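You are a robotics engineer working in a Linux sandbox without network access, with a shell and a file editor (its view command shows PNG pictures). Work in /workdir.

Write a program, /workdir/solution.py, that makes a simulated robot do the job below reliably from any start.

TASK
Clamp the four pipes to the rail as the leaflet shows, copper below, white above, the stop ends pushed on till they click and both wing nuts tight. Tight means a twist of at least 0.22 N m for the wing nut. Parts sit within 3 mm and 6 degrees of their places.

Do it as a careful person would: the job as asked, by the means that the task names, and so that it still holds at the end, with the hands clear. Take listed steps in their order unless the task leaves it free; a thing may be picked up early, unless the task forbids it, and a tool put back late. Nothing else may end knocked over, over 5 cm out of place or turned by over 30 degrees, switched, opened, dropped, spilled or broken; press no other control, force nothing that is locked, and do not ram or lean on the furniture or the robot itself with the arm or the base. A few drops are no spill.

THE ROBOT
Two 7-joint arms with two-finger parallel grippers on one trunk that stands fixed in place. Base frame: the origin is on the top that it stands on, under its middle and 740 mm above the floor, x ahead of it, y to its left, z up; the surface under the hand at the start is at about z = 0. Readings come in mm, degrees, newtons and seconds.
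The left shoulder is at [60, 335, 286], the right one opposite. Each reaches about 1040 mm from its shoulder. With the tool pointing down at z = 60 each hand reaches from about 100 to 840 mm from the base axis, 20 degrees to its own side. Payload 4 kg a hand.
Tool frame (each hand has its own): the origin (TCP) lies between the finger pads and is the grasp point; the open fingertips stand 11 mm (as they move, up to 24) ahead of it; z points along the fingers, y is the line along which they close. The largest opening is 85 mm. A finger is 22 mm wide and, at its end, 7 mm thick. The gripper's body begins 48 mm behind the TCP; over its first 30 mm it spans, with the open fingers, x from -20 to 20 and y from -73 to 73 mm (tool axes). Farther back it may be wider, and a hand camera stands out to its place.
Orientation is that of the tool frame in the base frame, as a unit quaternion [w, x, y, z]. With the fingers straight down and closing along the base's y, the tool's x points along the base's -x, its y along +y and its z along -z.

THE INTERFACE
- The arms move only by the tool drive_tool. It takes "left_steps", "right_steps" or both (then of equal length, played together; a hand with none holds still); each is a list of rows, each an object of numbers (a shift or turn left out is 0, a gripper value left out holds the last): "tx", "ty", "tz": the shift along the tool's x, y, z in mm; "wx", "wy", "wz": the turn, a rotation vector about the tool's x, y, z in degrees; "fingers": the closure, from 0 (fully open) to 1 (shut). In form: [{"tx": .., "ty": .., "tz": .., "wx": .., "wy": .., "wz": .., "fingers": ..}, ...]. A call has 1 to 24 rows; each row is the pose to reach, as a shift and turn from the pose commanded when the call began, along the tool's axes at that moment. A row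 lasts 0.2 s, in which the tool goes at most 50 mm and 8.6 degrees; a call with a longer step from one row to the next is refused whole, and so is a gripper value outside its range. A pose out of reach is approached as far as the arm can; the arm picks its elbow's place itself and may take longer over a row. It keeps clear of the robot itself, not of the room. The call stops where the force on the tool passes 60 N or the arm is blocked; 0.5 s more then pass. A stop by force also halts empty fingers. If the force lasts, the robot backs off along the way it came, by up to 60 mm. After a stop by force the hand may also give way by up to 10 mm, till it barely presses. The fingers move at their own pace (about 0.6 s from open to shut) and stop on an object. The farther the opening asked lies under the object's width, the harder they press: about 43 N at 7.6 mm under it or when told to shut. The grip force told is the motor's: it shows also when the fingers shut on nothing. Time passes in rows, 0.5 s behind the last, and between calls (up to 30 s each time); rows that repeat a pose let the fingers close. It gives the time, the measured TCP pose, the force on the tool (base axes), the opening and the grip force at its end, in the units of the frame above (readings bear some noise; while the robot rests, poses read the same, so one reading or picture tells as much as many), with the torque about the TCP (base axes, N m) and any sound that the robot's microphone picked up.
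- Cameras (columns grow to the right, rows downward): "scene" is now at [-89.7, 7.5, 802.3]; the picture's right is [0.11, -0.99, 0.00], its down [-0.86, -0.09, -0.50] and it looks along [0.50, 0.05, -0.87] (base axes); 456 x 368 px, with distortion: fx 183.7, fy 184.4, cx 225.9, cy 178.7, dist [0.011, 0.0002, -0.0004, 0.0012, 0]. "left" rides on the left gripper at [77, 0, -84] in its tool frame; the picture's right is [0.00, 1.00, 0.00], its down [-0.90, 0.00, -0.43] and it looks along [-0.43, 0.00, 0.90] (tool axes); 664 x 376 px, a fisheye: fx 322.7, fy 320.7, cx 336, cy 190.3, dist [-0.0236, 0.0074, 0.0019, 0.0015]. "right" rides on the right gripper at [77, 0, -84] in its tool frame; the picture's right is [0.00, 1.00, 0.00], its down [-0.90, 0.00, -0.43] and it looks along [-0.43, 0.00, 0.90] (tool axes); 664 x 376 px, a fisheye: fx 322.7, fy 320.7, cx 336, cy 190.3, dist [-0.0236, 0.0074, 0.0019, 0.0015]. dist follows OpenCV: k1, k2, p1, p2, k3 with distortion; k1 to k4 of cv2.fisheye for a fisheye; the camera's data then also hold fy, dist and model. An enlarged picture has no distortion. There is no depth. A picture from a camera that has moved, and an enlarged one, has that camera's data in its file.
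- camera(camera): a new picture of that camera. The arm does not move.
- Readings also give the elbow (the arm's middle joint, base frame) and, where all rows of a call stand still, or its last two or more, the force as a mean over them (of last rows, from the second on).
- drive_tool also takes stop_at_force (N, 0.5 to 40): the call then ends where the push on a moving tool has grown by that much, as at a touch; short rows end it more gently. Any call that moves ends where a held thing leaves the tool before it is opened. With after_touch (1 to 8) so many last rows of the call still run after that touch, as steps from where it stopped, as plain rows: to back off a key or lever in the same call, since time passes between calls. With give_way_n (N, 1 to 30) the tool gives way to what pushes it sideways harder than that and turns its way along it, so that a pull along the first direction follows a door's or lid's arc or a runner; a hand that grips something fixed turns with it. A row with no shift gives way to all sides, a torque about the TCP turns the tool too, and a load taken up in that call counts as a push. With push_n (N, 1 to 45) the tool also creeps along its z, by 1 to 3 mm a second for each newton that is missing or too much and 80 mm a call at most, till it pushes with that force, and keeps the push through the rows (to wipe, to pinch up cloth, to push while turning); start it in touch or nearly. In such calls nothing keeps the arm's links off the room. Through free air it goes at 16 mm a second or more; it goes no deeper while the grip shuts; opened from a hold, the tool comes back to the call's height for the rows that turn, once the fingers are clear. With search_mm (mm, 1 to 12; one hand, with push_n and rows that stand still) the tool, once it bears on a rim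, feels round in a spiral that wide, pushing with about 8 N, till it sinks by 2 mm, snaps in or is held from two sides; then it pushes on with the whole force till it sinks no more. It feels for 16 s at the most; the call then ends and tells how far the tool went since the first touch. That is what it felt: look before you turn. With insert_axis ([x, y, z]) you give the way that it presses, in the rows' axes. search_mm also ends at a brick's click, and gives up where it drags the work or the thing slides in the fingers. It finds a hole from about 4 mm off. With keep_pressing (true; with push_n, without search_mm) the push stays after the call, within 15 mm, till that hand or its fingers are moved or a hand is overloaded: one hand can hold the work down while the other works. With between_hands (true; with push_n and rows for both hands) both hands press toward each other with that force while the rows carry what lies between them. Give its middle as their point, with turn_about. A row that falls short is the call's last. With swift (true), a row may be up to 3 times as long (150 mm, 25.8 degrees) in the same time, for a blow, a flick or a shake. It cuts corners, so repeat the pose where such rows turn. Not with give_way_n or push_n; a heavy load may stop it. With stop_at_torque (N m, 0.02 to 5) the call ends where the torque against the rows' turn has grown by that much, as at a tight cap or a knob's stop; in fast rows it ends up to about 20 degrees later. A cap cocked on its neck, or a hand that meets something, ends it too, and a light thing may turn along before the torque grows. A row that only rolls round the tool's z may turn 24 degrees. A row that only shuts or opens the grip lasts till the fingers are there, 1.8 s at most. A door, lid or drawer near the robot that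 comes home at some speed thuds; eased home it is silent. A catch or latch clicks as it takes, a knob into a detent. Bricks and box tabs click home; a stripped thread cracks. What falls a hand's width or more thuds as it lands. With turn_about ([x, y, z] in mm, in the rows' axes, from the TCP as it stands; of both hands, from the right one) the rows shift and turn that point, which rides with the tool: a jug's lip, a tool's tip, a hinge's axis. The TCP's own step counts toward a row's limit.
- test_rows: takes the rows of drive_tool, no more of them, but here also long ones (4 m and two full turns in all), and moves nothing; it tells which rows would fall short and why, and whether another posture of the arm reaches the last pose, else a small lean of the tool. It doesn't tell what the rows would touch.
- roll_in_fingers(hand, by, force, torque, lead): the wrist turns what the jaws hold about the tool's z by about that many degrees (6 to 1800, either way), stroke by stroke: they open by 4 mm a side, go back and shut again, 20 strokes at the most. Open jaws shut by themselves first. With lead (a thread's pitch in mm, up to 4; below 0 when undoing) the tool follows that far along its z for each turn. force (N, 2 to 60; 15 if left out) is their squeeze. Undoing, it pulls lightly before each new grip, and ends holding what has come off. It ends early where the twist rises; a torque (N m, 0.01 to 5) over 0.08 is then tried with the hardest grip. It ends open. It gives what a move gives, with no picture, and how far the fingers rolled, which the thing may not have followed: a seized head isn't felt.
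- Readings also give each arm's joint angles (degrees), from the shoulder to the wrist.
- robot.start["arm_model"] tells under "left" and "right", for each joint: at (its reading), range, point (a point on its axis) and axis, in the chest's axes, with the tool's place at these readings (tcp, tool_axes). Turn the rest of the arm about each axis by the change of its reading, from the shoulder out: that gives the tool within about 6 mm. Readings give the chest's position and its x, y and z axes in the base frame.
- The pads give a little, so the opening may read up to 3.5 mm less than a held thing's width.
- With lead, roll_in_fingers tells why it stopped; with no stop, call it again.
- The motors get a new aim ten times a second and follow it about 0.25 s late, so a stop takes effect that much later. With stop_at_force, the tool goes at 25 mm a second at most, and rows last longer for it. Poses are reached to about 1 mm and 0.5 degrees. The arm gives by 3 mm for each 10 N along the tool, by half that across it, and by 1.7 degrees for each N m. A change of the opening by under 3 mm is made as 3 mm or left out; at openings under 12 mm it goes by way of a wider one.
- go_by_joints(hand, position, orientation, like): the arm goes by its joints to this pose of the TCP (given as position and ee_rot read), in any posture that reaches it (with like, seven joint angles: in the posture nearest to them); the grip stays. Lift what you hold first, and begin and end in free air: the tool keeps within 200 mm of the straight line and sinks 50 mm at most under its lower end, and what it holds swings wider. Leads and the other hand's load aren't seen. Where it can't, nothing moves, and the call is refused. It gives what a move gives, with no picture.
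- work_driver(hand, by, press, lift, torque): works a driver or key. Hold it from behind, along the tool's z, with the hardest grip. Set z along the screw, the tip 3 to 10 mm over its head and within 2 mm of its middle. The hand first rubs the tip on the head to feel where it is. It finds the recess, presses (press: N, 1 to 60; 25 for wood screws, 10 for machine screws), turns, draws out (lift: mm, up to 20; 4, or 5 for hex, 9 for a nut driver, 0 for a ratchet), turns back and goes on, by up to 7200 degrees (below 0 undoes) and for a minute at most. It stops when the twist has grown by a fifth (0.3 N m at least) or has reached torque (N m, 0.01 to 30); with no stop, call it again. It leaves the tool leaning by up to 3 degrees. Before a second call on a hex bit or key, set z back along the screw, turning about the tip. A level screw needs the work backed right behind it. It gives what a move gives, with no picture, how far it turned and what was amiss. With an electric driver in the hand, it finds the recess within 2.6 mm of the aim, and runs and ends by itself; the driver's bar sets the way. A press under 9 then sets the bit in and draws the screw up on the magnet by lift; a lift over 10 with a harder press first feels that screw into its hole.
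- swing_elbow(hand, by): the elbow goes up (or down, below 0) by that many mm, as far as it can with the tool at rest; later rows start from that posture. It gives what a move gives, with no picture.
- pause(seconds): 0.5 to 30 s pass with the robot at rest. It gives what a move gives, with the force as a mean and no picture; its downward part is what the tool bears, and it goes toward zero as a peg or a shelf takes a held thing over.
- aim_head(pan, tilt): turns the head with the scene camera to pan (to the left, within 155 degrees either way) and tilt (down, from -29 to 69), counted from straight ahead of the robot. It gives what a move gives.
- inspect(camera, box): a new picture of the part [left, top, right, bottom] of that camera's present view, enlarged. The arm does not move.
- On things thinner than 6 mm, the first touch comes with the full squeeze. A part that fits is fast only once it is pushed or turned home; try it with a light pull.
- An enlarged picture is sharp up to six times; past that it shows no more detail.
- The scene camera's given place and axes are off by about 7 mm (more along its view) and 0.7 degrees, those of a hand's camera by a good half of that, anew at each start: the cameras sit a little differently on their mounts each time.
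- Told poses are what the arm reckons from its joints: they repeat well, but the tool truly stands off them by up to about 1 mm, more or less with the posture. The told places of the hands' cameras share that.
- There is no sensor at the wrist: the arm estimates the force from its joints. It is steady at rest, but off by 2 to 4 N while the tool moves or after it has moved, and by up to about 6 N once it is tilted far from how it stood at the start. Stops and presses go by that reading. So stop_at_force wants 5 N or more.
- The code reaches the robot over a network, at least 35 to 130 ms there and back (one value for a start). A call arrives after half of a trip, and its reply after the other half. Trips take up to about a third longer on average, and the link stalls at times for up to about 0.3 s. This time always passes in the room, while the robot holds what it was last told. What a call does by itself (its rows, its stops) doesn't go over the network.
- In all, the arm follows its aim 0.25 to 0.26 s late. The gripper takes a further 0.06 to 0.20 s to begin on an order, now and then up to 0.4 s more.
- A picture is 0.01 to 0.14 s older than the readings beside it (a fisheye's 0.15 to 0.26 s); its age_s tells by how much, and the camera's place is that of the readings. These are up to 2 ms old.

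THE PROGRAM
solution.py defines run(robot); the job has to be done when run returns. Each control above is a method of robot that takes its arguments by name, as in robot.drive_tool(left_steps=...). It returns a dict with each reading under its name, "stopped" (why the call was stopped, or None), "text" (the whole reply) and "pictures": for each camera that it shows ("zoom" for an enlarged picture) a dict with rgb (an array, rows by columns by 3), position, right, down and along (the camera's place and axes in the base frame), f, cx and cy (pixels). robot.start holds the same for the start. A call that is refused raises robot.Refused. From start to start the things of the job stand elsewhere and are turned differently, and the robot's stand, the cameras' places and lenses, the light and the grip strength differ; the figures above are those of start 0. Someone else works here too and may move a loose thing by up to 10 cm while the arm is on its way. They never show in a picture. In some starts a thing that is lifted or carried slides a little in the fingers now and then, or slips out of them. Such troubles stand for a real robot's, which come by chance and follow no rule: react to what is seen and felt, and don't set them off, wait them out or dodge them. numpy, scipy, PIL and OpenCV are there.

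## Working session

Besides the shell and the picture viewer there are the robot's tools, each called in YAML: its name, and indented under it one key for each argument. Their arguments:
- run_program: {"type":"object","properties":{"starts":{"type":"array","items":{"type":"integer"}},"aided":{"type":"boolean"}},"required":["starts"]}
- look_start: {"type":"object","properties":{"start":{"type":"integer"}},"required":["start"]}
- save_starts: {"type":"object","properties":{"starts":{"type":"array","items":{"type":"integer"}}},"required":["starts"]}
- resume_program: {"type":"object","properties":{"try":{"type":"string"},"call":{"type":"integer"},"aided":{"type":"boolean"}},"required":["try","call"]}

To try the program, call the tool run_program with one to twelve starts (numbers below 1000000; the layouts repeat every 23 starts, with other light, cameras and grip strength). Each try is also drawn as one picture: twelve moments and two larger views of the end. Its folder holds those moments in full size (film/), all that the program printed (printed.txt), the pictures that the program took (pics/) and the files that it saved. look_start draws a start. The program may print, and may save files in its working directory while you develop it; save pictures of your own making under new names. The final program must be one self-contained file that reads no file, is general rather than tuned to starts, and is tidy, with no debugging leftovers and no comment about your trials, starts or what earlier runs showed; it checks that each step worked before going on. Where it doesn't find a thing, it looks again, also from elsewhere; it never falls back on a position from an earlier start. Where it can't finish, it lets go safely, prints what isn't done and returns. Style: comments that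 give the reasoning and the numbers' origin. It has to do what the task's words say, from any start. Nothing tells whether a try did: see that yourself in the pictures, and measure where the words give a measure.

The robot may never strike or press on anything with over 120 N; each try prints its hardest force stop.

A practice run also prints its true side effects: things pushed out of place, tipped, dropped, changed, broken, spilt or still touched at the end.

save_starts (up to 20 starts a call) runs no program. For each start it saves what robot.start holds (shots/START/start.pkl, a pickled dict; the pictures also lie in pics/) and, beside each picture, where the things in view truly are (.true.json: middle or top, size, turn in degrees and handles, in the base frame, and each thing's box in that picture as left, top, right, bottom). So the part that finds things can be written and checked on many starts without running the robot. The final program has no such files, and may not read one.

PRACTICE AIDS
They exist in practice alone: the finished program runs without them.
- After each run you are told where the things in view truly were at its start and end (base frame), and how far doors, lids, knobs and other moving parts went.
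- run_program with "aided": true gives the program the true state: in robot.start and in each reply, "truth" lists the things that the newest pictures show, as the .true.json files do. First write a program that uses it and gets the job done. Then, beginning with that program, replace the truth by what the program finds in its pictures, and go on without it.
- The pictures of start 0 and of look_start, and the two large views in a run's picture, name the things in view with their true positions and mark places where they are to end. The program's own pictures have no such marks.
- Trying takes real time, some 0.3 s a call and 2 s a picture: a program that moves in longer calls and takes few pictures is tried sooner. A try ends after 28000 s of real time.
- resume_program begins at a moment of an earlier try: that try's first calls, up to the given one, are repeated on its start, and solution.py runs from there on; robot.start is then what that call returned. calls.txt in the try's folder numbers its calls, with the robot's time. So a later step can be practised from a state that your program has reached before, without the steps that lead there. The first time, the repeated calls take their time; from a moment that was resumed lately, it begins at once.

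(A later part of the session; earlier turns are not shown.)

```bash
cd /workdir && cat src/a_head.py src/b_models.py
```

```text
"""Clamp four pipes to the rail, in the ten steps of the leaflet.

Each hand camera is first calibrated on the rail. Loose parts are found by colour and
outline, and measured by fitting the edges of their models to enlarged pictures. A part
that lies the wrong way up is turned in quarter turns on the table before it is fitted.
Every step is checked by touch, sound or sight, and tried again if it went wrong.

Units are mm, degrees and newtons. A pose is a 4 x 4 matrix in the base frame.
"""
import contextlib
import copy
import functools
import itertools
from collections import namedtuple

import cv2
import numpy as np
from scipy.ndimage import gaussian_filter
from scipy.optimize import least_squares
from scipy.spatial.transform import Rotation


class Setback(Exception):
    """A step went wrong in a way that another try may mend."""


class OutOfReach(Setback):
    """An arm has no way to a pose; it hasn't moved."""


class Hopeless(Exception):
    """A step can't be done."""


# ---------------------------------------------------------------------------- geometry

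X, Y, Z = np.eye(3)


def pose(position=(0, 0, 0), turn=(0, 0, 0)):
    """A pose from a position and either a rotation vector or a rotation matrix."""
    result = np.eye(4)
    result[:3, 3] = position
    result[:3, :3] = turn if np.ndim(turn) == 2 else Rotation.from_rotvec(turn, degrees=True).as_matrix()
    return result


def shift(x=0.0, y=0.0, z=0.0):
    return pose((x, y, z))


def spin(axis, angle):
    return pose(turn=axis * float(angle))


def inverse(frame):
    return pose(-frame[:3, :3].T @ frame[:3, 3], frame[:3, :3].T)


def apply(frame, points):
    return np.asarray(points, float) @ frame[:3, :3].T + frame[:3, 3]


def twist(frame):
    """The six numbers of a pose: its shift and its rotation vector."""
    return np.r_[frame[:3, 3], Rotation.from_matrix(frame[:3, :3]).as_rotvec(degrees=True)]


def untwist(numbers):
    return pose(numbers[:3], numbers[3:])


def blend(start, end, share):
    """The pose that lies the given share of the way from one pose to another."""
    return start @ untwist(share * twist(inverse(start) @ end))


def level(frame):
    """The pose with the same origin and heading whose z points straight up."""
    return pose(frame[:3, 3], Z * (heading(frame[:3, 0]) if abs(frame[2, 0]) < 0.7 else heading(frame[:3, 1])))


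def gap(first, second):
    """The distance and the angle between two poses."""
    numbers = twist(inverse(first) @ second)
    return np.linalg.norm(numbers[:3]), np.linalg.norm(numbers[3:])


def heading(vector):
    return np.degrees(np.arctan2(vector[1], vector[0]))


def wrap(angle, period=360):
    return (angle + period / 2) % period - period / 2


def unit(vectors):
    return vectors / np.maximum(np.linalg.norm(vectors, axis=-1, keepdims=True), 1e-9)


def grid(*axes):
    """Every combination of the values given for each axis, one a row."""
    return np.stack(np.meshgrid(*axes, indexing="ij"), -1).reshape(-1, len(axes)).astype(float)


def span(limit, step):
    return np.arange(-limit, limit + step / 2, step)


# ------------------------------------------------------------------------------ models

def line_samples(start, end, spacing):
    """Points and tangents along an edge; its very ends belong to two edges and are left out."""
    count = max(1, round(np.linalg.norm(end - start) / spacing))
    shares = (np.arange(count)[:, None] + 0.5) / count
    return np.c_[start + shares * (end - start), np.tile(unit(end - start), (count, 1))]


def circle_samples(radius, height, spacing):
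    angles = np.linspace(0, 2 * np.pi, max(12, round(2 * np.pi * radius / spacing)), endpoint=False)
    cos, sin = np.cos(angles), np.sin(angles)
    return np.c_[radius * cos, radius * sin, 0 * cos + height, -sin, cos, 0 * cos]


def moved_samples(frame, samples):
    return np.c_[apply(frame, samples[:, :3]), samples[:, 3:] @ frame[:3, :3].T]


class Solid:
    """A body that lies between the corners `low` and `high` of its own frame."""

    def __init__(self, low, high, frame):
        self.low, self.high, self.frame = np.array(low, float), np.array(high, float), frame

    def overshoot(self, points):
        return np.maximum(self.low - points, points - self.high)

    def distance(self, points):
        """How far the points lie outside the bounds; negative inside."""
        overshoot = self.overshoot(points)
        return np.linalg.norm(np.maximum(overshoot, 0), axis=1) + np.minimum(overshoot.max(1), 0)

    def skin(self, spacing):
        points = grid(*[np.linspace(a, b, int((b - a) / spacing) + 2) for a, b in zip(self.low, self.high)])
        return points[((points == self.low) | (points == self.high)).any(1)]


class Prism(Solid):
    """An outline in the xy plane of a frame, drawn out along z."""

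    def __init__(self, outline, bottom, top, frame=np.eye(4)):
        self.outline = np.array(outline, float)
        super().__init__([*self.outline.min(0), bottom], [*self.outline.max(0), top], frame)

    def loops(self):
        return [np.c_[self.outline, np.full(len(self.outline), z)] for z in (self.low[2], self.high[2])]

    def contains(self, points):
        """Even-odd rule: a ray along x from an inner point crosses the outline an odd number of times."""
        x, y = points[..., 0], points[..., 1]
        inside = np.zeros(x.shape, bool)
        for (x0, y0), (x1, y1) in zip(self.outline, np.roll(self.outline, 1, 0)):
            if y0 != y1:
                inside ^= ((y0 > y) != (y1 > y)) & (x < x0 + (y - y0) * (x1 - x0) / (y1 - y0))
        return inside

    def edges(self, eye, spacing):
        return self.creases(spacing)

    @functools.lru_cache(None)
    def creases(self, spacing):
        bottom, top = self.loops()
        sides = unit(np.roll(self.outline, -1, 0) - self.outline)
        sharp = (sides * np.roll(sides, 1, 0)).sum(1) < np.cos(np.radians(30))
        lines = [pair for loop in (bottom, top) for pair in zip(loop, np.roll(loop, -1, 0))]
        lines += zip(bottom[sharp], top[sharp])
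        return np.vstack([line_samples(start, end, spacing) for start, end in lines])


class Lathe(Solid):
    """A round body about the z axis of a frame, from pairs of height and radius."""

    def __init__(self, profile, frame=np.eye(4)):
        self.profile = np.array(profile, float)
        self.radius = self.profile[:, 1].max()
        super().__init__([-self.radius, -self.radius, profile[0][0]], [self.radius, self.radius, profile[-1][0]], frame)

    def overshoot(self, points):
        return np.c_[np.hypot(points[:, 0], points[:, 1]) - self.radius, super().overshoot(points)[:, 2]]

    def skin(self, spacing):
        points = super().skin(spacing)
        points[:, :2] /= np.maximum(np.hypot(points[:, :1], points[:, 1:2]) / self.radius, 1)
        return points

    def loops(self):
        return [circle_samples(radius, height, radius / 3)[:, :3] for height, radius in self.profile]

    def contains(self, points):
        return np.hypot(points[..., 0], points[..., 1]) < np.interp(points[..., 2], *self.profile.T) - 0.2

    def edges(self, eye, spacing):
        """The circles of the profile, and the lines where the view grazes its straight stretches."""
        found = [circle_samples(radius, height, spacing) for height, radius in self.profile]
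        distance = np.hypot(eye[0], eye[1])
        for (z0, r0), (z1, r1) in zip(self.profile, self.profile[1:]):
            if r0 == r1 and distance > r0:
                for side in (-1, 1):
                    angle = np.arctan2(eye[1], eye[0]) + side * np.arccos(r0 / distance)
                    foot = r0 * np.array([np.cos(angle), np.sin(angle), 0])
                    found.append(line_samples(foot + z0 * Z, foot + z1 * Z, spacing))
        return np.vstack(found)


def rectangle(x0, x1, y0, y1):
    return [(x0, y0), (x1, y0), (x1, y1), (x0, y1)]


def block(x0, x1, y0, y1, z0, z1, frame=np.eye(4)):
    return Prism(rectangle(x0, x1, y0, y1), z0, z1, frame)


def post(radius, bottom, top, frame=np.eye(4)):
    return Lathe([(bottom, radius), (top, radius)], frame)


class Model:
    """Solids, and marks on them (holes, printed lines) as points with tangents."""

    def __init__(self, solids, marks=(), spacing=2.0):
        self.solids, self.marks, self.spacing = solids, list(marks), spacing
        self.corners = [apply(solid.frame, np.vstack(solid.loops())) for solid in solids]
        self.points = np.vstack(self.corners)
        self.radius = np.linalg.norm(self.points, axis=1).max()

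    def skins(self):
        """Points on each solid's surface, closer together on small solids, which get into tight places."""
        return [apply(solid.frame, solid.skin(max(5, np.median(solid.high - solid.low) / 7))) for solid in self.solids]

    def core(self):
        """Some 80 points spread through the solids."""
        points = np.random.default_rng(0).uniform(self.points.min(0), self.points.max(0), (4000, 3))
        inside = np.zeros(len(points), bool)
        for solid in self.solids:
            local = apply(inverse(solid.frame), points)
            inside |= (solid.distance(local) < 0) & solid.contains(local)
        return points[inside][:80]

    def edges(self, eye):
        return np.vstack(self.marks + [
            moved_samples(solid.frame, solid.edges(apply(inverse(solid.frame), eye), self.spacing))
            for solid in self.solids])

    def hides(self, points, eye):
        """Which points the solids hide from the eye: each ray is probed where it crosses a solid's bounds."""
        hidden = np.zeros(len(points), bool)
        for solid in self.solids:
            back = inverse(solid.frame)
            origins = apply(back, points)
            rays = apply(back, eye) - origins
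            rays[np.abs(rays) < 1e-9] = 1e-9
            # The bounds are drawn in a little, so that a solid doesn't hide its own edges.
            bounds = np.stack([solid.low + 0.15 - origins, solid.high - 0.15 - origins]) / rays
            enter = np.maximum(bounds.min(0).max(1), 0.6 / np.linalg.norm(rays, axis=1))
            leave = np.minimum(bounds.max(0).min(1), 1)
            hit = np.flatnonzero((enter < leave) & ~hidden)
            if len(hit):
                shares = enter[hit, None] + (leave - enter)[hit, None] * np.linspace(0.02, 0.98, 16)
                hidden[hit] = solid.contains(origins[hit, None] + shares[..., None] * rays[hit, None]).any(1)
        return hidden


class Body(namedtuple("Body", "model pose")):
    """A model in its place."""

    @property
    def points(self):
        return apply(self.pose, np.vstack(self.model.skins))


AMPLE = 30.0    # a clearance beyond this is not told apart from it


def clearance(points, bodies):
    """The least distance from the points to the bodies."""
    least = AMPLE
    for model, place in bodies:
        near = points[np.linalg.norm(points - place[:3, 3], axis=1) < model.radius + AMPLE]
        if len(near):
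            least = min(least, *[solid.distance(apply(inverse(place @ solid.frame), near)).min()
                                 for solid in model.solids])
    return least


# ------------------------------------------------------------------------------- parts

# Sizes were measured in calibrated close-ups. A part's frame lies in its middle, with x along its
# length and z up. The rail's frame has x along its arrow and lies on the table under the plate's
# middle; the leaflet's view from above centres the pipes on it.
STUD_X, STUD_TOP, CHANNEL_Z = 85.0, 118.0, 22.0
PIPE_Y, PIPE_RADIUS, PIPE_END = 25.0, 11.0, 140.0
UPRIGHT = spin(X, 90)       # for an outline that is drawn in x and z
ALONG_X = spin(Y, 90)       # for a round body about x
LABEL = np.array([(x, y, 6.0) for x, y in rectangle(5, 55, -67, -37)])
WING = np.array([(7.5, -7), (11.6, -6.3), (20.6, 3), (20.5, 11.2), (14, 12.7), (7.2, 2.7)])
WING_EDGE = 6 * Z           # between the wings' outer edges, which are all that the pads touch of them


def grooved_side(height):
    """One long side of a clamp's outline, with a half-round groove for each pipe."""
    angles = np.radians(np.linspace(0, 180, 9))
    grooves = [(x + PIPE_RADIUS * np.cos(a), height - PIPE_RADIUS * np.sin(a))
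               for x in (PIPE_Y, -PIPE_Y) for a in angles]
    return np.array([(47, height)] + grooves + [(-47, height)])


def plate_model(outline):
    """A clamp or a cover: 30 mm wide, with a hole for the stud."""
    prism = Prism(outline, -15, 15, UPRIGHT)
    return Model([prism], [circle_samples(4.6, z, 1.2) for z in (prism.low[1], prism.high[1])])


def rail_model():
    lip = np.array([(19, 6), (19, 26.3), (17.3, 26.3), (15.8, CHANNEL_Z)])
    solids = [block(-125, 125, -70, 70, 0, 6)]
    for x in (-STUD_X, STUD_X):
        solids.append(Prism(np.r_[lip, lip[::-1] * (-1, 1)], -60, 60, shift(x) @ UPRIGHT))
        solids.append(Lathe([(CHANNEL_Z, 4), (STUD_TOP - 1, 4), (STUD_TOP, 3.1)], shift(x)))
    return Model(solids, [line_samples(a, b, 1.5) for a, b in zip(LABEL, np.roll(LABEL, 1, 0))], 3.0)


class Kind:
    """What is known of one sort of thing.

    rests: the ways in which it can lie, as pairs of a turn and the height of what it lies on.
    twins: the turns that leave it looking the same.
    widths: its width along each of its axes on which the fingers may close.
    dips: how far below its middle the fingertips may reach when it is gripped to be fitted.
    offsets: where along it it may be gripped for that.
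    yellow: the corners of a yellow patch, which tells its ends apart.
    """

    def __init__(self, name, colour, model, rests, twins=(), widths=None, dips=(0,), offsets=(0,),
                 yellow=None, is_round=False):
        self.name, self.model, self.twins = name, model, [np.eye(4), *twins]
        self.colours = (colour,) if yellow is None else (colour, "yellow")
        self.rests = [shift(z=floor - apply(turn, model.points)[:, 2].min()) @ turn for turn, floor in rests]
        self.widths, self.dips, self.offsets, self.yellow, self.is_round = widths, dips, offsets, yellow, is_round


FLAT, ON_SIDE, ON_END = np.eye(4), spin(X, 90), spin(Y, 90)
OVER, ABOUT = spin(X, 180), spin(Z, 180)
RACK_TOP = 14.0     # the wooden rack under the pipes and the batten under the covers
# A pipe's long sides tell little of its height or of where it ends, so its rings get the more points.
PIPE_MODEL = Model([Lathe([(-PIPE_END, 12.6), (-126, 12.6), (-124, 13.3), (-110.5, 13.3)], ALONG_X),
                    post(PIPE_RADIUS, -110.5, PIPE_END, ALONG_X)],
                   [moved_samples(ALONG_X, circle_samples(radius, x, 1.0))
                    for x, radius in ((-PIPE_END, 12.6), (-110.5, 13.3), (118, PIPE_RADIUS), (PIPE_END, PIPE_RADIUS))], 5.0)

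RAIL = Kind("rail", "grey", rail_model(), [(FLAT, 0)], yellow=LABEL)
GREEN = Kind("green clamp half", "green", plate_model(np.r_[grooved_side(10), [(-47, -10), (47, -10)]]),
             [(FLAT, 0), (OVER, 0), (ON_SIDE, 0), (ON_END, 0)], [ABOUT], {1: 30, 2: 20}, (3,), (0, -33, 33))
BLACK = Kind("black clamp", "dark", plate_model(np.r_[grooved_side(22), -grooved_side(22)]),
             [(FLAT, 0), (ON_SIDE, 0), (ON_END, 0)], [ABOUT, OVER, ABOUT @ OVER], {1: 30, 2: 44}, (0,),
             (0, -33, 33))
# A cover is 4 mm thick. Beside the batten the fingers can reach past it, which holds it more surely.
COVER = Kind("cover", "light", plate_model(rectangle(-45, 45, -2, 2)),
             [(FLAT, RACK_TOP), (FLAT, 0)], [ABOUT, OVER, ABOUT @ OVER], {1: 30}, (7, 1.5), (0, -31, 31))
COPPER, WHITE = (
    Kind(name, colour, PIPE_MODEL, [(FLAT, RACK_TOP - 2.3), (spin(Y, 0.55), 0)], [], {1: 22}, (11,), (0, 15, -15, 30, -30),
         yellow=PIPE_MODEL.corners[0], is_round=True)
    for name, colour in (("copper pipe", "copper"), ("white pipe", "light")))
# A stop end's marks are its mouth, the two edges of its blue ring and a groove near its closed end.
STOP_END = Kind("stop end", "drab",
                Model([Lathe([(-14, 15), (11, 15), (14, 12)], ALONG_X)],
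                      [moved_samples(ALONG_X, circle_samples(radius, x, 1.5))
                       for x, radius in ((-14, 12.7), (-12.5, 15), (-10, 15), (8, 15))], 1.5),
                [(spin(Y, -90), 0), (FLAT, 0), (ON_END, 0)], [OVER], {0: 28, 1: 30}, (11,), is_round=True)
# A nut's middle is that of a grip along its axis, in which one finger lies between the wings and
# gets 11 to 17 mm from the other. Its second rest is on the boss's rim and both wing tips.
NUT = Kind("wing nut", "grey",
           Model([post(8.85, -8.3, 2.7)] + [Prism(WING * (side, 1), -1.9, 1.9, UPRIGHT) for side in (-1, 1)],
                 [circle_samples(4.3, 2.7, 1.2)], 1.2),
           [(ON_SIDE, 0), (spin(X, 125), 0), (FLAT, 0), (OVER, 0)], [ABOUT], {0: 42, 1: 18, 2: 15}, (5.3,))
SMALL = (STOP_END, NUT)


def on_studs(kind, height, turn=FLAT):
    return [(kind, shift(x, 0, height) @ spin(Z, 90) @ turn) for x in (-STUD_X, STUD_X)]


def in_grooves(kind, height, x=0.0):
    return [(kind, shift(x, y, height)) for y in (-PIPE_Y, PIPE_Y)]


# The leaflet's order, with each part's goal in the rail's frame. The heights are those of the parts
# stacked on the channels' floor; a stop end goes 22 mm onto its pipe.
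STEPS = (on_studs(GREEN, 32) + in_grooves(COPPER, 42) + in_grooves(STOP_END, 42, 132) + on_studs(BLACK, 64)
         + in_grooves(WHITE, 86) + in_grooves(STOP_END, 86, 132) + on_studs(GREEN, 96, OVER) + on_studs(COVER, 108)
         + on_studs(NUT, 118.3))
```

```bash
cd /workdir && cat src/e_arms.py src/h_job.py
```

```text
# -------------------------------------------------------------------------------- arms

def tool_pose(position, yaw, pitch=0.0):
    """Fingers down, with the camera behind them looking toward `yaw`; they lean that way by `pitch`."""
    return pose(position, Z * yaw) @ spin(Y, 180 - pitch)


def yaw_and_pitch(tool):
    yaw = heading(tool[:3, 1]) - 90
    return yaw, np.degrees(np.arctan2(tool[:3, 2] @ spin(Z, yaw)[:3, 0], -tool[2, 2]))


# The fingers swing as they close: the closure, and how far the tips stand ahead of the TCP, by opening.
OPENINGS = (0, 21.7, 29.4, 38.4, 51.1, 68.5, 85.2)
CLOSURES = (1, 0.75, 0.65, 0.55, 0.4, 0.2, 0)
TIPS = (24.1, 24.2, 24, 22.9, 21, 17, 11)
WIDE_OPEN, SHUT = 85, 0
PAD = 11.0      # half a finger's width


def tip(opening):
    return np.interp(opening, OPENINGS, TIPS)


@functools.lru_cache(None)
def finger_model(opening):
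    """The gripper's front, which its camera sees: the palm, and for each finger its tip, pad and knuckle."""
    inner, end = opening / 2, tip(opening)
    solids = [block(-20, 20, -73, 73, -80, -48)]
    for turn in (FLAT, ABOUT):
        solids += [block(-PAD, PAD, inner, inner + 6.5, end - 7, end, turn),
                   block(-PAD, PAD, inner, inner + 13, end - 38, end - 7, turn),
                   block(-20, 20, inner, inner + 28, -48, end - 38, turn)]
    return Model(solids)


@functools.lru_cache(None)
def hand_model(opening):
    """The same with the gripper's body, the wrist, and the camera's bracket, to which the robot
    itself gives up to 10 mm more room than it takes."""
    return Model(finger_model(opening).solids + [post(43, -138, -80), block(-60, 102, -14, 14, -121, -85),
                                                 block(-46, 78, -48, 48, -170, -138), post(48, -355, -170)])


def lowest(tool, opening):
    """The height of the fingers' lowest corner."""
    return apply(tool, finger_model(opening).points)[:, 2].min()


def raised(frame, height):
    return shift(z=height) @ frame


def at_height(frame, height):
    return raised(frame, height - frame[2, 3])


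def creep(start, end, step):
    """Poses a short row apart, for a gentle touch."""
    return [blend(start, end, share) for share in np.linspace(0, 1, int(gap(start, end)[0] / step) + 2)]


def sweep(start, goal, corners, turn, count):
    """Tool poses along a line through some corners. The hand turns about the upright by `turn`,
    while its lean goes over from that of the start to that of the goal."""
    shares = np.linspace(0, 1, count)
    lengths = np.r_[0, np.cumsum(np.linalg.norm(np.diff(corners, axis=0), axis=1) + 1e-6)]
    leans = [unit(np.cross(tool[:3, 2], Z)) * np.arccos(np.clip(-tool[2, 2], -1, 1)) for tool in (start, goal)]
    path = np.tile(np.eye(4), (count, 1, 1))
    path[:, :3, 3] = np.transpose([np.interp(shares * lengths[-1], lengths, column) for column in corners.T])
    path[:, :3, :3] = (Rotation.from_rotvec(leans[0] + np.outer(shares, leans[1] - leans[0]))
                       * Rotation.from_rotvec(np.outer(shares, Z * turn), degrees=True)
                       * Rotation.from_rotvec(-leans[0])).as_matrix() @ start[:3, :3]
    return list(path)


class Chain:
    """An arm's joints, from the robot's own model of them."""

    WRIST, UPPER_ARM, FOREARM = 310.0, 420.8, 314.4     # between the joints' points in that model

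    def __init__(self, start, side):
        model, chest = start["arm_model"][side], pose(start["chest position"], np.transpose(start["chest axes"]))
        self.zero, self.ranges = np.array(model["at"]), np.array(model["range"])
        self.points, self.axes = apply(chest, model["point"]), unit(model["axis"] @ chest[:3, :3].T)
        self.tool = chest @ pose(model["tcp"], np.transpose(model["tool_axes"]))
        self.shoulder = np.r_[self.points[0, :2], self.points[1, 2]]

    def reckon(self, joints):
        """For rows of joint angles: the tool's poses, and how they change with each joint (in m and rad)."""
        frames, points, axes = np.tile(np.eye(4), (len(joints), 1, 1)), [], []
        for point, axis, angles in zip(self.points, self.axes, (joints - self.zero).T):
            points.append(frames[:, :3, :3] @ point + frames[:, :3, 3])
            axes.append(frames[:, :3, :3] @ axis)
            frames[:, :3, :3] = frames[:, :3, :3] @ Rotation.from_rotvec(np.outer(angles, axis), degrees=True).as_matrix()
            frames[:, :3, 3] = points[-1] - frames[:, :3, :3] @ point
        frames = frames @ self.tool
        return frames, np.dstack([np.cross(axes, frames[:, :3, 3] - points) / 1000, axes]).transpose(1, 2, 0)

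    def strain(self, joints):
        """What it costs to be near the joints' ends, or near a straight wrist. That has to spin to
        follow the tool, and may come out of it bent the other way, with little turn left."""
        margins = np.minimum(joints - self.ranges[:, 0], self.ranges[:, 1] - joints) / (30, 20, 100, 20, 100, 18, 40)
        margins = np.concatenate([margins, (joints[..., 5:6] - 5) / 30], -1)
        return 6 * (np.clip(1 - margins, 0, 1.5) ** 2).sum(-1)

    def rehearse(self, joints, paths):
        """The strain along each of some equally long paths. The robot follows rows with the least
        motion of its joints, and so does this."""
        joints, strains = np.tile(joints, (len(paths), 1)), []
        for goals in np.swapaxes(paths, 0, 1):
            for _ in range(3):
                frames, slopes = self.reckon(joints)
                errors = np.c_[(goals - frames)[:, :3, 3] / 1000,
                               Rotation.from_matrix(goals[:, :3, :3] @ frames[:, :3, :3].swapaxes(1, 2)).as_rotvec()]
                steps = slopes.swapaxes(1, 2) @ np.linalg.solve(slopes @ slopes.swapaxes(1, 2) + 1e-4 * np.eye(6), errors[..., None])
                joints = np.clip(joints + np.degrees(steps[..., 0]), *self.ranges.T)
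            strains.append(self.strain(joints) + 20 * (np.linalg.norm(errors, axis=1) > 0.02))
        return np.transpose(strains)

    def elbow(self, tool):
        """The highest place of the elbow for a pose, and the wrist's place, both from the shoulder."""
        line = apply(tool, -self.WRIST * Z) - self.shoulder
        length = np.linalg.norm(line)
        along = min((self.UPPER_ARM ** 2 - self.FOREARM ** 2 + length ** 2) / (2 * length), self.UPPER_ARM)
        return along * unit(line) + np.sqrt(self.UPPER_ARM ** 2 - along ** 2) * unit(Z - line * line[2] / length ** 2), line

    def cost(self, tool):
        """What it costs to hold a pose with the elbow up. The joints' ranges are alike both ways,
        so the signs of the angles don't matter."""
        elbow, wrist = self.elbow(tool)
        forearm, hinge = unit(wrist - elbow), unit(np.cross(Z, wrist))
        bend = np.cross(forearm, tool[:3, 2])
        cosines = [1, 1, 1, unit(elbow) @ forearm, unit(bend) @ hinge, forearm @ tool[:3, 2], -unit(bend) @ tool[:3, 1]]
        joints = np.degrees(np.arccos(np.clip(cosines, -1, 1)))
        # Right over the shoulder the arm has to swing round. On its way across, it has to pass before the mast.
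        across = -wrist[1] / self.shoulder[1]
        margins = np.array([np.hypot(wrist[0], wrist[1]) - 60, self.shoulder[0] + wrist[0] / across + 10 if across > 0.85 else 70])
        if margins.min() < 0 or not (10 < joints[3] < 146 and joints[4] < 135 and 8 < joints[5] < 122):
            return np.inf
        return self.strain(joints) + 6 * (np.maximum(1 - margins / (180, 70), 0) ** 2).sum()


HOVER = 110.0       # this high over its place, even the lowest clamp clears the stud's tip


class Arm:
    """One arm with its hand and camera."""

    def __init__(self, robot, readings, side):
        self.robot, self.readings, self.side = robot, readings, side
        self.sign = 1 if side == "left" else -1
        self.chain = Chain(robot.start, side)
        self.aim = self.pose            # the pose last commanded, from which rows count
        self.lens = robot.start["pictures"][side]
        self.mount = inverse(self.pose) @ Picture(self.lens).told
        self.correction = np.eye(4)     # of the camera's pose, from the calibration
        self.rail = None                # the rail's pose as this arm reckons it
        self.load = None                # the part in the hand, with its pose in the tool's frame
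        self.width = 0                  # of what the fingers last closed on
        self.pitch = 0                  # of the hand when it took up its load

    def call(self, control, **arguments):
        reply = getattr(self.robot, control)(**arguments)
        self.readings.update(reply)
        return reply

    def read(self, name):
        return np.array(self.readings[f"{self.side}_{name}"], float)

    @property
    def pose(self):
        return pose(self.read("position"), Rotation.from_quat(np.roll(self.read("ee_rot"), -1)).as_matrix())

    @property
    def opening(self):
        return round(float(self.read("width")))

    @property
    def roll(self):
        """The last joint's angle from its stop; it falls as the hand turns clockwise, seen from above."""
        return 180 - self.sign * self.read("joint angles")[6]

    @property
    def fingers(self):
        return Body(finger_model(self.opening), self.pose)

    def row(self, goal, opening=None):
        row = dict(zip(("tx", "ty", "tz", "wx", "wy", "wz"), twist(inverse(self.aim) @ goal).tolist()))
        return row if opening is None else dict(row, fingers=float(np.interp(opening, OPENINGS, CLOSURES)))

    def drive(self, path, opening=None, **options):
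        """Follow a list of poses, and end at rest. Returns the reply, which tells of a stop."""
        poses = []
        for start, end in zip([self.aim] + path, path):
            distance, angle = gap(start, end)
            count = int(max(distance / 48, angle / 8.3)) + 1
            poses += [blend(start, end, (i + 1) / count) for i in range(count)]
        # 20 rows turn by less than half a turn, so that their rotation vectors don't wrap round.
        for first in range(0, len(poses), 20):
            chunk = poses[first:first + 20]
            rows = [self.row(goal, opening) for goal in chunk + chunk[-1:]]
            reply = self.call("drive_tool", **{f"{self.side}_steps": rows}, **options)
            self.follow(chunk[-1], reply)
            self.mind_load()
            if reply["stopped"]:
                break
        return reply

    def mind_load(self):
        """The pads give by up to 3.5 mm; fingers that have closed further have lost their load."""
        if self.load and self.opening < self.width - 6:
            name, self.load = self.load.kind.name, None
            raise Setback(f"the {name} slipped out of the {self.side} hand")

    def follow(self, goal, reply):
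        """Keep track of the commanded pose, which isn't told. A stop leaves it about where the tool
        is. In free air the measured pose is blended in, as errors in the rows' axes would add up."""
        way = goal[:3, 3] - self.aim[:3, 3]
        if reply["stopped"] and gap(self.aim, goal)[1] < 1:
            self.aim = shift(*unit(way) * (unit(way) @ (self.pose - self.aim)[:3, 3])) @ self.aim
        else:
            self.aim = goal
        distance, angle = gap(self.aim, self.pose)
        if np.linalg.norm(self.read("wrist_force")) < 8 and (distance > 4 or angle > 2):
            self.aim = self.pose
        elif np.linalg.norm(self.read("wrist_force")) < 4 and not reply["stopped"]:
            self.aim = blend(self.aim, self.pose, 0.4)

    def move(self, path, opening=None):
        """Follow a path through free air."""
        reply = self.drive(path, opening)
        distance, angle = gap(self.pose, path[-1])
        if reply["stopped"] or distance > 6 or angle > 3:
            self.aim = self.pose
            raise Setback(f"the {self.side} arm didn't arrive: {reply['stopped'] or 'out of reach'}")

    def feel(self, goal, slow=4.0, beyond=0.0, force=6):
        """Go straight to a pose and on beyond it, till something is touched. The stop comes 0.25 s late,
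        so the last stretch is taken slowly. Returns by how much the tool is short of the pose."""
        way = unit((goal - self.aim)[:3, 3])
        # The force reading drifts while the arm moves; an early stop is only believed if it recurs.
        for threshold in (force, force + 5):
            near = shift(*-way * np.clip(way @ (goal - self.aim)[:3, 3], 0, slow)) @ goal
            reply = self.drive(creep(near, shift(*way * beyond) @ goal, 1.2), stop_at_force=threshold)
            short = way @ (goal - self.pose)[:3, 3]
            if not reply["stopped"] or short < 1.5:
                break
        return short

    def grip(self, opening):
        """Only move the fingers; such a row lasts till they are there."""
        self.call("drive_tool", **{f"{self.side}_steps": [{"fingers": self.row(self.aim, opening)["fingers"]}]})

    def close_on(self, width):
        self.grip(SHUT)
        self.width = width
        if abs(self.opening - width) > 4:
            found = self.opening
            self.grip(max(found, width) + 12)
            raise Setback(f"the {self.side} hand closed to {found} mm instead of {width}")

    def leave(self, opening):
        """Let go, and rise."""
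        self.load = None
        self.grip(opening)
        self.rise()

    def rise(self):
        """Near the robot's body or its other arm the hand may not get all the way up; no part is over 44 mm high."""
        height = self.pose[2, 3]
        if self.drive([raised(self.aim, HOVER)])["stopped"] or self.pose[2, 3] < height + 45:
            raise Setback(f"the {self.side} hand can't rise")

    def reaches(self, path):
        rows, last = [self.row(goal) for goal in path], np.zeros(3)
        for row in rows:    # past half a turn, the rotation vector has to run on rather than wrap round
            turn = np.array([row["wx"], row["wy"], row["wz"]])
            last = min(turn, turn - 360 * unit(turn), key=lambda choice: np.linalg.norm(choice - last))
            row.update(zip(("wx", "wy", "wz"), last.tolist()))
        try:
            reply = self.robot.test_rows(**{f"{self.side}_steps": rows})
        except self.robot.Refused:
            return False
        return "every row is in reach" in reply["text"]

    def bearing(self, point):
        return heading(point - self.chain.shoulder)

    def lift_elbow(self):
        """Rows let the elbow wander to the side."""
        drop = (self.chain.shoulder + self.chain.elbow(self.pose)[0] - self.read("elbow"))[2]
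        if drop > 25:
            self.swing_elbow(drop + 10)

    def swing_elbow(self, rise):
        with contextlib.suppress(self.robot.Refused):
            self.call("swing_elbow", hand=self.side, by=float(rise))

    def lookout(self, point, yaw, pitch, distance, aside=0):
        """The tool's pose from which a point is seen a little above the fingers."""
        tool = tool_pose((0, 0, 0), yaw, pitch)
        return shift(*(point - apply(tool @ self.mount, (aside, -0.1 * distance, distance)))) @ tool

    def develop(self, data):
        """A picture's told place differs from the hand's by up to a millimetre; what counts is the hand's."""
        turn = Picture(data).told[:3, :3] @ self.mount[:3, :3].T
        return Picture(dict(data, position=self.pose[:3, 3] + turn @ self.mount[:3, 3]), self.correction)

    def look(self):
        return self.develop(self.call("camera", camera=self.side)["pictures"][self.side])

    def look_at(self, body, margin=12):
        """An enlarged picture of a body and a margin round it."""
        pixels = Picture(self.lens).project(apply(body.pose, body.model.points), self.pose @ self.mount @ self.correction)
        size = np.array(self.lens["rgb"].shape[1::-1])
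        scale = self.lens["f"] / np.linalg.norm((self.pose @ self.mount - body.pose)[:3, 3])
        low = np.clip(pixels.min(0) - margin * scale, 0, size - 110)
        high = np.clip(pixels.max(0) + margin * scale, low + 110, size)     # sharp up to six times
        reply = self.call("inspect", camera=self.side, box=[int(value) for value in (*low, *high)])
        return self.develop(reply["pictures"]["zoom"])


# ----------------------------------------------------------------------------- the job

# Places to look from, for the left hand (x, y, z, yaw, pitch); the right hand mirrors them.
FIRST_LOOKS = [(560, 170, 340, 180, -15), (330, 230, 360, 180, -15), (210, 130, 360, 90, -15)]
MORE_LOOKS = [[(250, 300, 260, 180, 10), (300, 0, 260, 135, -10), (480, 60, 260, 90, -15), (650, 250, 260, 90, -15),
               (680, 400, 260, 90, -15)],
              [(100, 130, 280, -130, 20), (-80, 130, 260, -90, 20)]]
PARK = (400, 560, 380)                          # beside the work and over the leaflet
MOST_SEARCHES = 12                              # of up to three minutes each
PASSAGE = [(320, 170), (110, 115), (-110, 115)]  # between an arm's column and the mast


class Job:
    """The two arms, and what is known of the table."""

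    def __init__(self, robot):
        readings = dict(robot.start)
        self.robot, self.table = robot, Table()
        self.arms = [Arm(robot, readings, side) for side in ("left", "right")]
        self.planner = Planner(self.table, self.arms)
        self.handled = None     # the kind of part that a hand last went for
        self.mishaps = {}       # for each kind, where a part of it last went astray
        self.searches = 0       # how often a part has been searched for
        self.fast = False       # whether the present step's part has clicked or been tightened, if it has to

    def other(self, arm):
        return self.arms[arm is self.arms[0]]

    # ---- moving about

    def route(self, arm, goal, then, opening):
        """A path that keeps the hand and its load clear of the room, and that the arm can follow
        on to the poses `then`. Paths may rise, go by the passage, and turn the wrist either way."""
        start = arm.aim
        passage = np.array(PASSAGE) * (1, arm.sign)
        detours = [passage[:0]] + [passage[i:j][::way] for i in range(3) for j in range(i + 1, 4)
                                   for way in ((1, -1) if j > i + 1 else (1,))]
        least_turn = wrap(yaw_and_pitch(goal)[0] - yaw_and_pitch(start)[0])
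        onward = [blend(first, second, share) for first, second in zip([goal, *then], then) for share in (0.5, 1)]
        paths, costs, rehearsals = [], [], []
        for height, detour, turn in itertools.product((0, 165, 210, 280, 380), detours, least_turn + np.array([-360, 0, 360])):
            ends = np.maximum([start[2, 3], goal[2, 3]], height)
            rises = ends - (start[2, 3], goal[2, 3])
            if abs(turn) > 440 or (height and rises.sum() < 10):
                continue
            corners = np.c_[np.vstack([start[:2, 3], detour, goal[:2, 3]]), np.linspace(*ends, len(detour) + 2)]
            length = np.linalg.norm(np.diff(corners, axis=0), axis=1).sum()
            path = sweep(start, goal, corners, turn, min(int(max(length / 47, abs(turn) / 24)) + 2, 19))
            # A pose is repeated at a corner, which the lagging arm would cut.
            paths.append(path[:1] * 2 * bool(rises[0]) + path[1:-1] + path[-1:] * 2 * bool(rises[1]) + [goal])
            costs.append((length + 2 * rises.sum()) / 200 + abs(turn) / 150)
            path = sweep(start, goal, corners, turn, 20)
            rehearsals.append([(start + path[0]) / 2] + path + [blend(path[-1], goal, 0.5), goal] + onward)
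        strains = arm.chain.rehearse(arm.read("joint angles"), np.array(rehearsals))
        costs += strains.max(1) / 2 + strains[:, -1]
        points = Body(hand_model(opening), FLAT).points
        if arm.load:
            points = np.vstack([points, arm.load.body.points])
        bodies = self.table.bodies() + [Body(hand_model(WIDE_OPEN), self.other(arm).pose)]
        margin = min(18, *[clearance(apply(tool, points), bodies) - 2 for tool in (start, goal)])
        clear = (paths[index] for index in np.argsort(costs) if all(
            clearance(apply(tool, points), bodies) > margin
            for first, second in zip([start] + paths[index], paths[index]) for tool in creep(first, second, 25)[1:]))
        for path in itertools.islice(clear, 5):
            if arm.reaches(path + list(then)):
                return path
        raise OutOfReach(f"the {arm.side} arm has no way to {goal[:3, 3].round()}")

    def travel(self, arm, goal, then=(), alone=True, opening=WIDE_OPEN):
        """Go to a pose through free air, with the other arm out of the way; an empty hand opens."""
        if alone:
            self.park(self.other(arm))
        # Right beside the other arm's column, the robot allows hardly any move but one away from it.
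        away = (arm.aim[:3, 3] - self.other(arm).chain.shoulder) * (1, 1, 0)
        if np.linalg.norm(away) < 185 and gap(arm.aim, goal)[0] > 70:
            arm.drive([shift(*35 * unit(away)) @ arm.aim])
        arm.lift_elbow()
        if arm.load:
            arm.move(self.route(arm, goal, then, arm.opening))
        else:
            arm.move(self.route(arm, goal, then, opening), opening)

    def go_to_any(self, arm, goals):
        """Go to the handiest of some poses that the arm can get to."""
        for goal in sorted(goals, key=lambda tool: arm.chain.cost(tool) + gap(arm.aim, tool)[1] / 200)[:4]:
            with contextlib.suppress(Setback):
                return self.travel(arm, goal)
        raise OutOfReach(f"the {arm.side} arm has no way to {goals[0][:3, 3].round()}")

    def park(self, arm):
        """Go aside, with the hand turned about as it is now, but away from the last joint's ends."""
        place = np.array(PARK) * (1, arm.sign, 1)
        if np.linalg.norm(arm.aim[:3, 3] - place) > 20:
            roll = np.clip(-arm.sign * arm.read("joint angles")[6], -100, 100)
            self.travel(arm, tool_pose(place, arm.bearing(place) + 180 + roll), alone=False)

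    # ---- looking

    def tour(self, looks):
        """Yield an arm with a wide picture from each of the places that it can get to."""
        for arm in sorted(self.arms, key=lambda arm: abs(arm.aim[1, 3])):
            for x, y, z, yaw, pitch in looks:
                with contextlib.suppress(Setback):
                    self.travel(arm, tool_pose((x, arm.sign * y, z), arm.sign * yaw, pitch))
                    yield arm, arm.look()

    def view(self, picture, fingers):
        view = View(picture, ROBOT_BODIES + [fingers])
        self.table.map(view)
        return view

    def survey(self):
        """Find the rail, calibrate both cameras on it, and then find the leaflet and the parts."""
        shots, rails = [], []
        for looks in (FIRST_LOOKS, MORE_LOOKS[0]):
            for arm, picture in self.tour(looks):
                shots.append((arm, picture, arm.fingers))
                rails += self.view(picture, arm.fingers).find([RAIL], self.table.top)
            rail = max(rails, key=lambda part: part.trust, default=None)
            if rail and rail.trust > POSSIBLE:
                break
        else:
            raise Hopeless("the rail wasn't found")
        self.table.rail = rail.pose
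        self.table.find_leaflet()
        for arm in sorted(self.arms, key=lambda arm: abs(arm.aim[1, 3])):
            self.calibrate(arm)
        self.table.bare[:] = False
        views = [self.view(picture.corrected(arm.correction), fingers) for arm, picture, fingers in shots]
        self.table.find_leaflet()
        for view in views:
            self.table.note(view)
        self.search(MORE_LOOKS, NEEDED)

    def search(self, tours, kinds):
        """Look from more places for as long as parts of these kinds are missing."""
        for looks in tours:
            if self.table.missing(kinds):
                for arm, picture in self.tour(looks):
                    self.table.note(self.view(picture, arm.fingers))
                    if not self.table.missing(kinds):
                        return

    def calibrate(self, arm):
        """Views from four sides tell the camera's offset, which turns with the hand, from the rail's place."""
        bearing, fits = arm.bearing(self.table.rail[:3, 3]), []
        for roll, pitch, distance, aside in ((50, -15, 300, -100), (135, 10, 290, 100), (225, -25, 310, -100),
                                             (310, 0, 290, 100), (180, -10, 350, 0), (90, -10, 350, 0)):
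            if len(fits) < 4:
                with contextlib.suppress(Setback):
                    self.travel(arm, arm.lookout(self.table.rail[:3, 3], bearing + roll, pitch, distance, aside))
                    picture = arm.look_at(Body(RAIL.model, self.table.rail), 25)
                    fit = Fit(picture, RAIL.model, self.table.rail, self.table.rail, [9, 9, 7, 1, 1, 2], [arm.fingers],
                              grid(span(18, 1.5), span(18, 1.5), span(9, 4.5), [0], [0], span(1.5, 0.75)))
                    fits += [fit] if fit.support > 0.55 else []
        if len(fits) < 3:
            raise Hopeless(f"the {arm.side} camera doesn't see the rail well enough")
        arm.correction, arm.rail = calibrate(fits, self.table.rail)
        self.table.rail = arm.rail
```

```bash
cd /workdir && cat nutend.py; python nutend.py 041 043 2>&1 | tail -40; cat x_log.py; sed -n 286,290p src/i_steps.py
```

```text
import re,glob,sys
for d in sorted(sum([glob.glob(f'runs/{r}_*') for r in sys.argv[1:]],[])):
    L=open(d+'/printed.txt').read().split('\n'); out=[]
    for i,l in enumerate(L):
        if ' touch [' in l:
            w=l.split(']')[2].split(); inh=[k for k in L[i-3:i] if 'in hand' in k]
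            st=[k for k in L[i:i+22] if 'stroke' in k]; 
            j=next((n for n,k in enumerate(st) if float(k.split()[3])>1),None)
            if j is not None: out.append(f"short {w[0]} h {w[1]} inh {inh[0].split('[')[2].split(']')[0].split()[2] if inh else ''} n {j} end {st[j].split()[5]} {st[j].split()[6]}")
    print(d[5:],' | '.join(out))
041_start15 
041_start27 short -0.33 h 144.6 inh -0.12 n 10 end 1.2 -0.21 | short -0.93 h 144.0 inh -0.66 n 10 end 0.7 0.15
041_start30 
041_start31 short -0.52 h 144.6 inh -0.04 n 10 end -0.6 -0.53
041_start40 short -0.21 h 144.7 inh 0.28 n 10 end 0.2 -0.02 | short -0.36 h 144.5 inh -0.1 n 10 end -0.6 0.03
041_start44 short -0.48 h 144.5 inh 0.05 n 10 end -0.1 0.35 | short 0.16 h 144.2 inh -0.29 n 10 end -0.8 -0.0
041_start6 
043_start15 
043_start42 short -1.13 h 144.6 inh -0.12 n 10 end 0.5 0.51 | short -0.43 h 144.7 inh -0.08 n 10 end 0.2 0.31
043_start53 short -0.74 h 144.5 inh -1.14 n 10 end 1.1 0.43 | short -0.94 h 144.3 inh -0.94 n 10 end -0.0 0.55
043_start54 short -1.31 h 144.3 inh -0.33 n 10 end -0.2 0.09 | short 0.76 h 144.2 inh -0.64 n 10 end -0.9 -1.1
043_start6 
043_start63 short -0.71 h 144.6 inh -0.89 n 10 end 0.1 -0.18 | short -0.52 h 144.1 inh -0.46 n 10 end -0.2 0.42
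043_start67 short 0.92 h 144.3 inh -0.47 n 10 end -1.8 -2.04 | short -0.46 h 144.6 inh -0.16 n 10 end 0.1 0.12
import pickle, time, traceback
np.set_printoptions(precision=2,suppress=True,linewidth=200)
LIMIT=2600; VERBOSE=True; JOB=[None]; NCALL=[0]; T0=time.time()
def log(*a,fit=None):
    a=[str(x).replace("np.float32","").replace("np.float64","") if isinstance(x,list) else x for x in a]
    j=JOB[0]
    print(f"[{NCALL[0]} {j.arms[0].readings['time_s']:.0f}s]",*[round(float(x),2) if isinstance(x,(float,np.floating)) else x for x in a],flush=True)
    if fit is not None:
        im=fit.picture.rgb[:,:,::-1].copy(); w=getattr(fit,'weights',np.zeros(len(fit.points)))
        if len(w)!=len(fit.points): w=np.zeros(len(fit.points))
        for p,q in zip(fit.pixels(fit.change) if len(w) else [],w): cv2.circle(im,(int(p[0]*16),int(p[1]*16)),16,(255,255,0) if q>.5 else (0,0,255),-1,cv2.LINE_AA,4)
        keepfit(fit); cv2.imwrite(f"fit_{NCALL[0]:04d}.jpg",im)
_oi=Fit.__init__
def _ni(self,*a): self.args=a; _oi(self,*a)
Fit.__init__=_ni
def mname(m):
    for k in [RAIL,*NEEDED]:
        if k.model is m: return k.name
    for o in range(90):
        if finger_model(o) is m: return o
def keepfit(f):
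    p,m,g,ab,sl,*r=f.args
    pickle.dump(dict(png=cv2.imencode('.png',p.rgb)[1],pic={k:v for k,v in vars(p).items() if k not in ('rgb','blurs')},model=mname(m),rest=(g,ab,sl),
       screens=[(mname(b[0]),b[1]) for b in (r[0] if r else []) if mname(b[0]) is not None],trials=r[1] if len(r)>1 else None),open(f'fit_{NCALL[0]:04d}.pkl','wb'))
class Counted:
    def __init__(s,r): s.r=r; s.start=r.start; s.Refused=r.Refused
    def __getattr__(s,n):
        def f(**k):
            NCALL[0]+=1
            out=getattr(s.r,n)(**k)
            if out.get('time_s',0)>s.start['time_s']+LIMIT: raise Hopeless('TEST TIME LIMIT')
            if n!='test_rows' and (out.get('heard') or out.get('stopped') and 'stop_at' not in str(k.keys())): print('   !!',NCALL[0],n,out.get('heard'),out.get('stopped'))
            if n=='test_rows' and 'every row' not in out['text']: print('   ??',NCALL[0],out['text'][:170]) if 'debug' not in globals() else 0
            if n=='drive_tool' and VERBOSE and ('short' in out['text'] or 'reach' in out['text']): print('   ~~',NCALL[0],out['text'][:300].replace('\n',' '),out['left_joint angles'],out['right_joint angles'],out['right_elbow'],out['left_elbow'])
            return out
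        return f
KINDS={k.name:k for k in NEEDED}
def save(job,i):
    T=job.table; pk=lambda ps:[(p.kind.name,p.pose,p.trust,p.guesses) for p in ps]
    pickle.dump(dict(i=i,call=NCALL[0],bare=np.packbits(T.bare),top=np.packbits(T.top),rail=T.rail,leaflet=[(b.model.solids[0].low,b.model.solids[0].high,b.pose) for b in T.leaflet],
      stands=[(b.model is RACK,b.pose) for b in T.stands],loose=pk(T.loose),fitted=pk(T.fitted),arms=[(a.correction,a.rail,a.mount,a.aim,None,{k:v for k,v in a.lens.items() if k!='rgb'}) for a in job.arms]),open(f'state_{i:02d}.pkl','wb'))
    print('SAVED',i,'call',NCALL[0],'cpu',round(time.process_time()),'wall',round(time.time()-T0))
def restore(robot,d):
    st=robot.start; st.setdefault('pictures',{})
    for side,a in zip(('left','right'),d['arms']): st['pictures'][side]=dict(a[5],rgb=np.zeros((376,664,3),np.uint8))
    job=Job(robot); T=job.table; sh=T.bare.shape; up=lambda ps:[Part(KINDS[n],p,t,g) for n,p,t,g in ps]
    T.bare=np.unpackbits(d['bare'])[:T.bare.size].reshape(sh)>0; T.top=np.unpackbits(d['top'])[:T.bare.size].reshape(sh); T.rail=d['rail']
    T.leaflet=[Body(Model([block(l[0],h[0],l[1],h[1],l[2],h[2])]),p) for l,h,p in d['leaflet']]; T.stands=[Body(RACK if r else BATTEN,p) for r,p in d['stands']]
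    T.loose,T.fitted=up(d['loose']),up(d['fitted'])
    for a,x in zip(job.arms,d['arms']): a.correction,a.rail,a.mount,a.aim=x[:4]
    NCALL[0]=d['call']
    return job
STATE=None
def run(robot):
    if "debug" in globals(): return debug(robot)
    robot=Counted(robot); first=0
    if STATE:
        import base64,zlib; d=pickle.loads(zlib.decompress(base64.b64decode(STATE))); JOB[0]=job=restore(robot,d); first=d['i']
    else:
        JOB[0]=job=Job(robot); job.survey()
        for a in job.arms: log('cal',twist(a.correction),twist(a.rail))
        for p in job.table.loose: log(' ',p.kind.name,p.pose[:3,3].round(),p.trust)
    for i,(kind,goal) in list(enumerate(STEPS))[first:]:
        save(job,i)
        try: job.fit(kind,goal)
        except (Setback,Hopeless) as e: traceback.print_exc(); print('SETBACK',e); return
    for a in job.arms:
        with contextlib.suppress(Setback): job.park(a)
    log('DONE')
def keep_sighting(kind,point,picture,things):
    out=[]
    for (m,p),c in things:
        out.append((mname(m) if mname(m) is not None else ('robot',[b.model for b in ROBOT_BODIES].index(m)) if m in [b.model for b in ROBOT_BODIES] else ('leaf',m.solids[0].low,m.solids[0].high),p,c))
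    pickle.dump(dict(kind=kind.name,point=point,png=cv2.imencode('.png',picture.rgb)[1],pic={k:v for k,v in vars(picture).items() if k not in ('rgb','blurs')},things=out),open(f'sight_{NCALL[0]:04d}.pkl','wb'))
    cv2.imwrite(f'sight_{NCALL[0]:04d}.jpg',picture.rgb[:,:,::-1])
                if arm.feel(start, force=8) > 2:
                    raise Setback("something is in the stop end's way")
            arm.move([start])
            short = arm.feel(shift(*-11 * arm.rail[:3, 0]) @ start, slow=11)
            log("  mouth", nudge, short, arm.read("wrist_force"))
```

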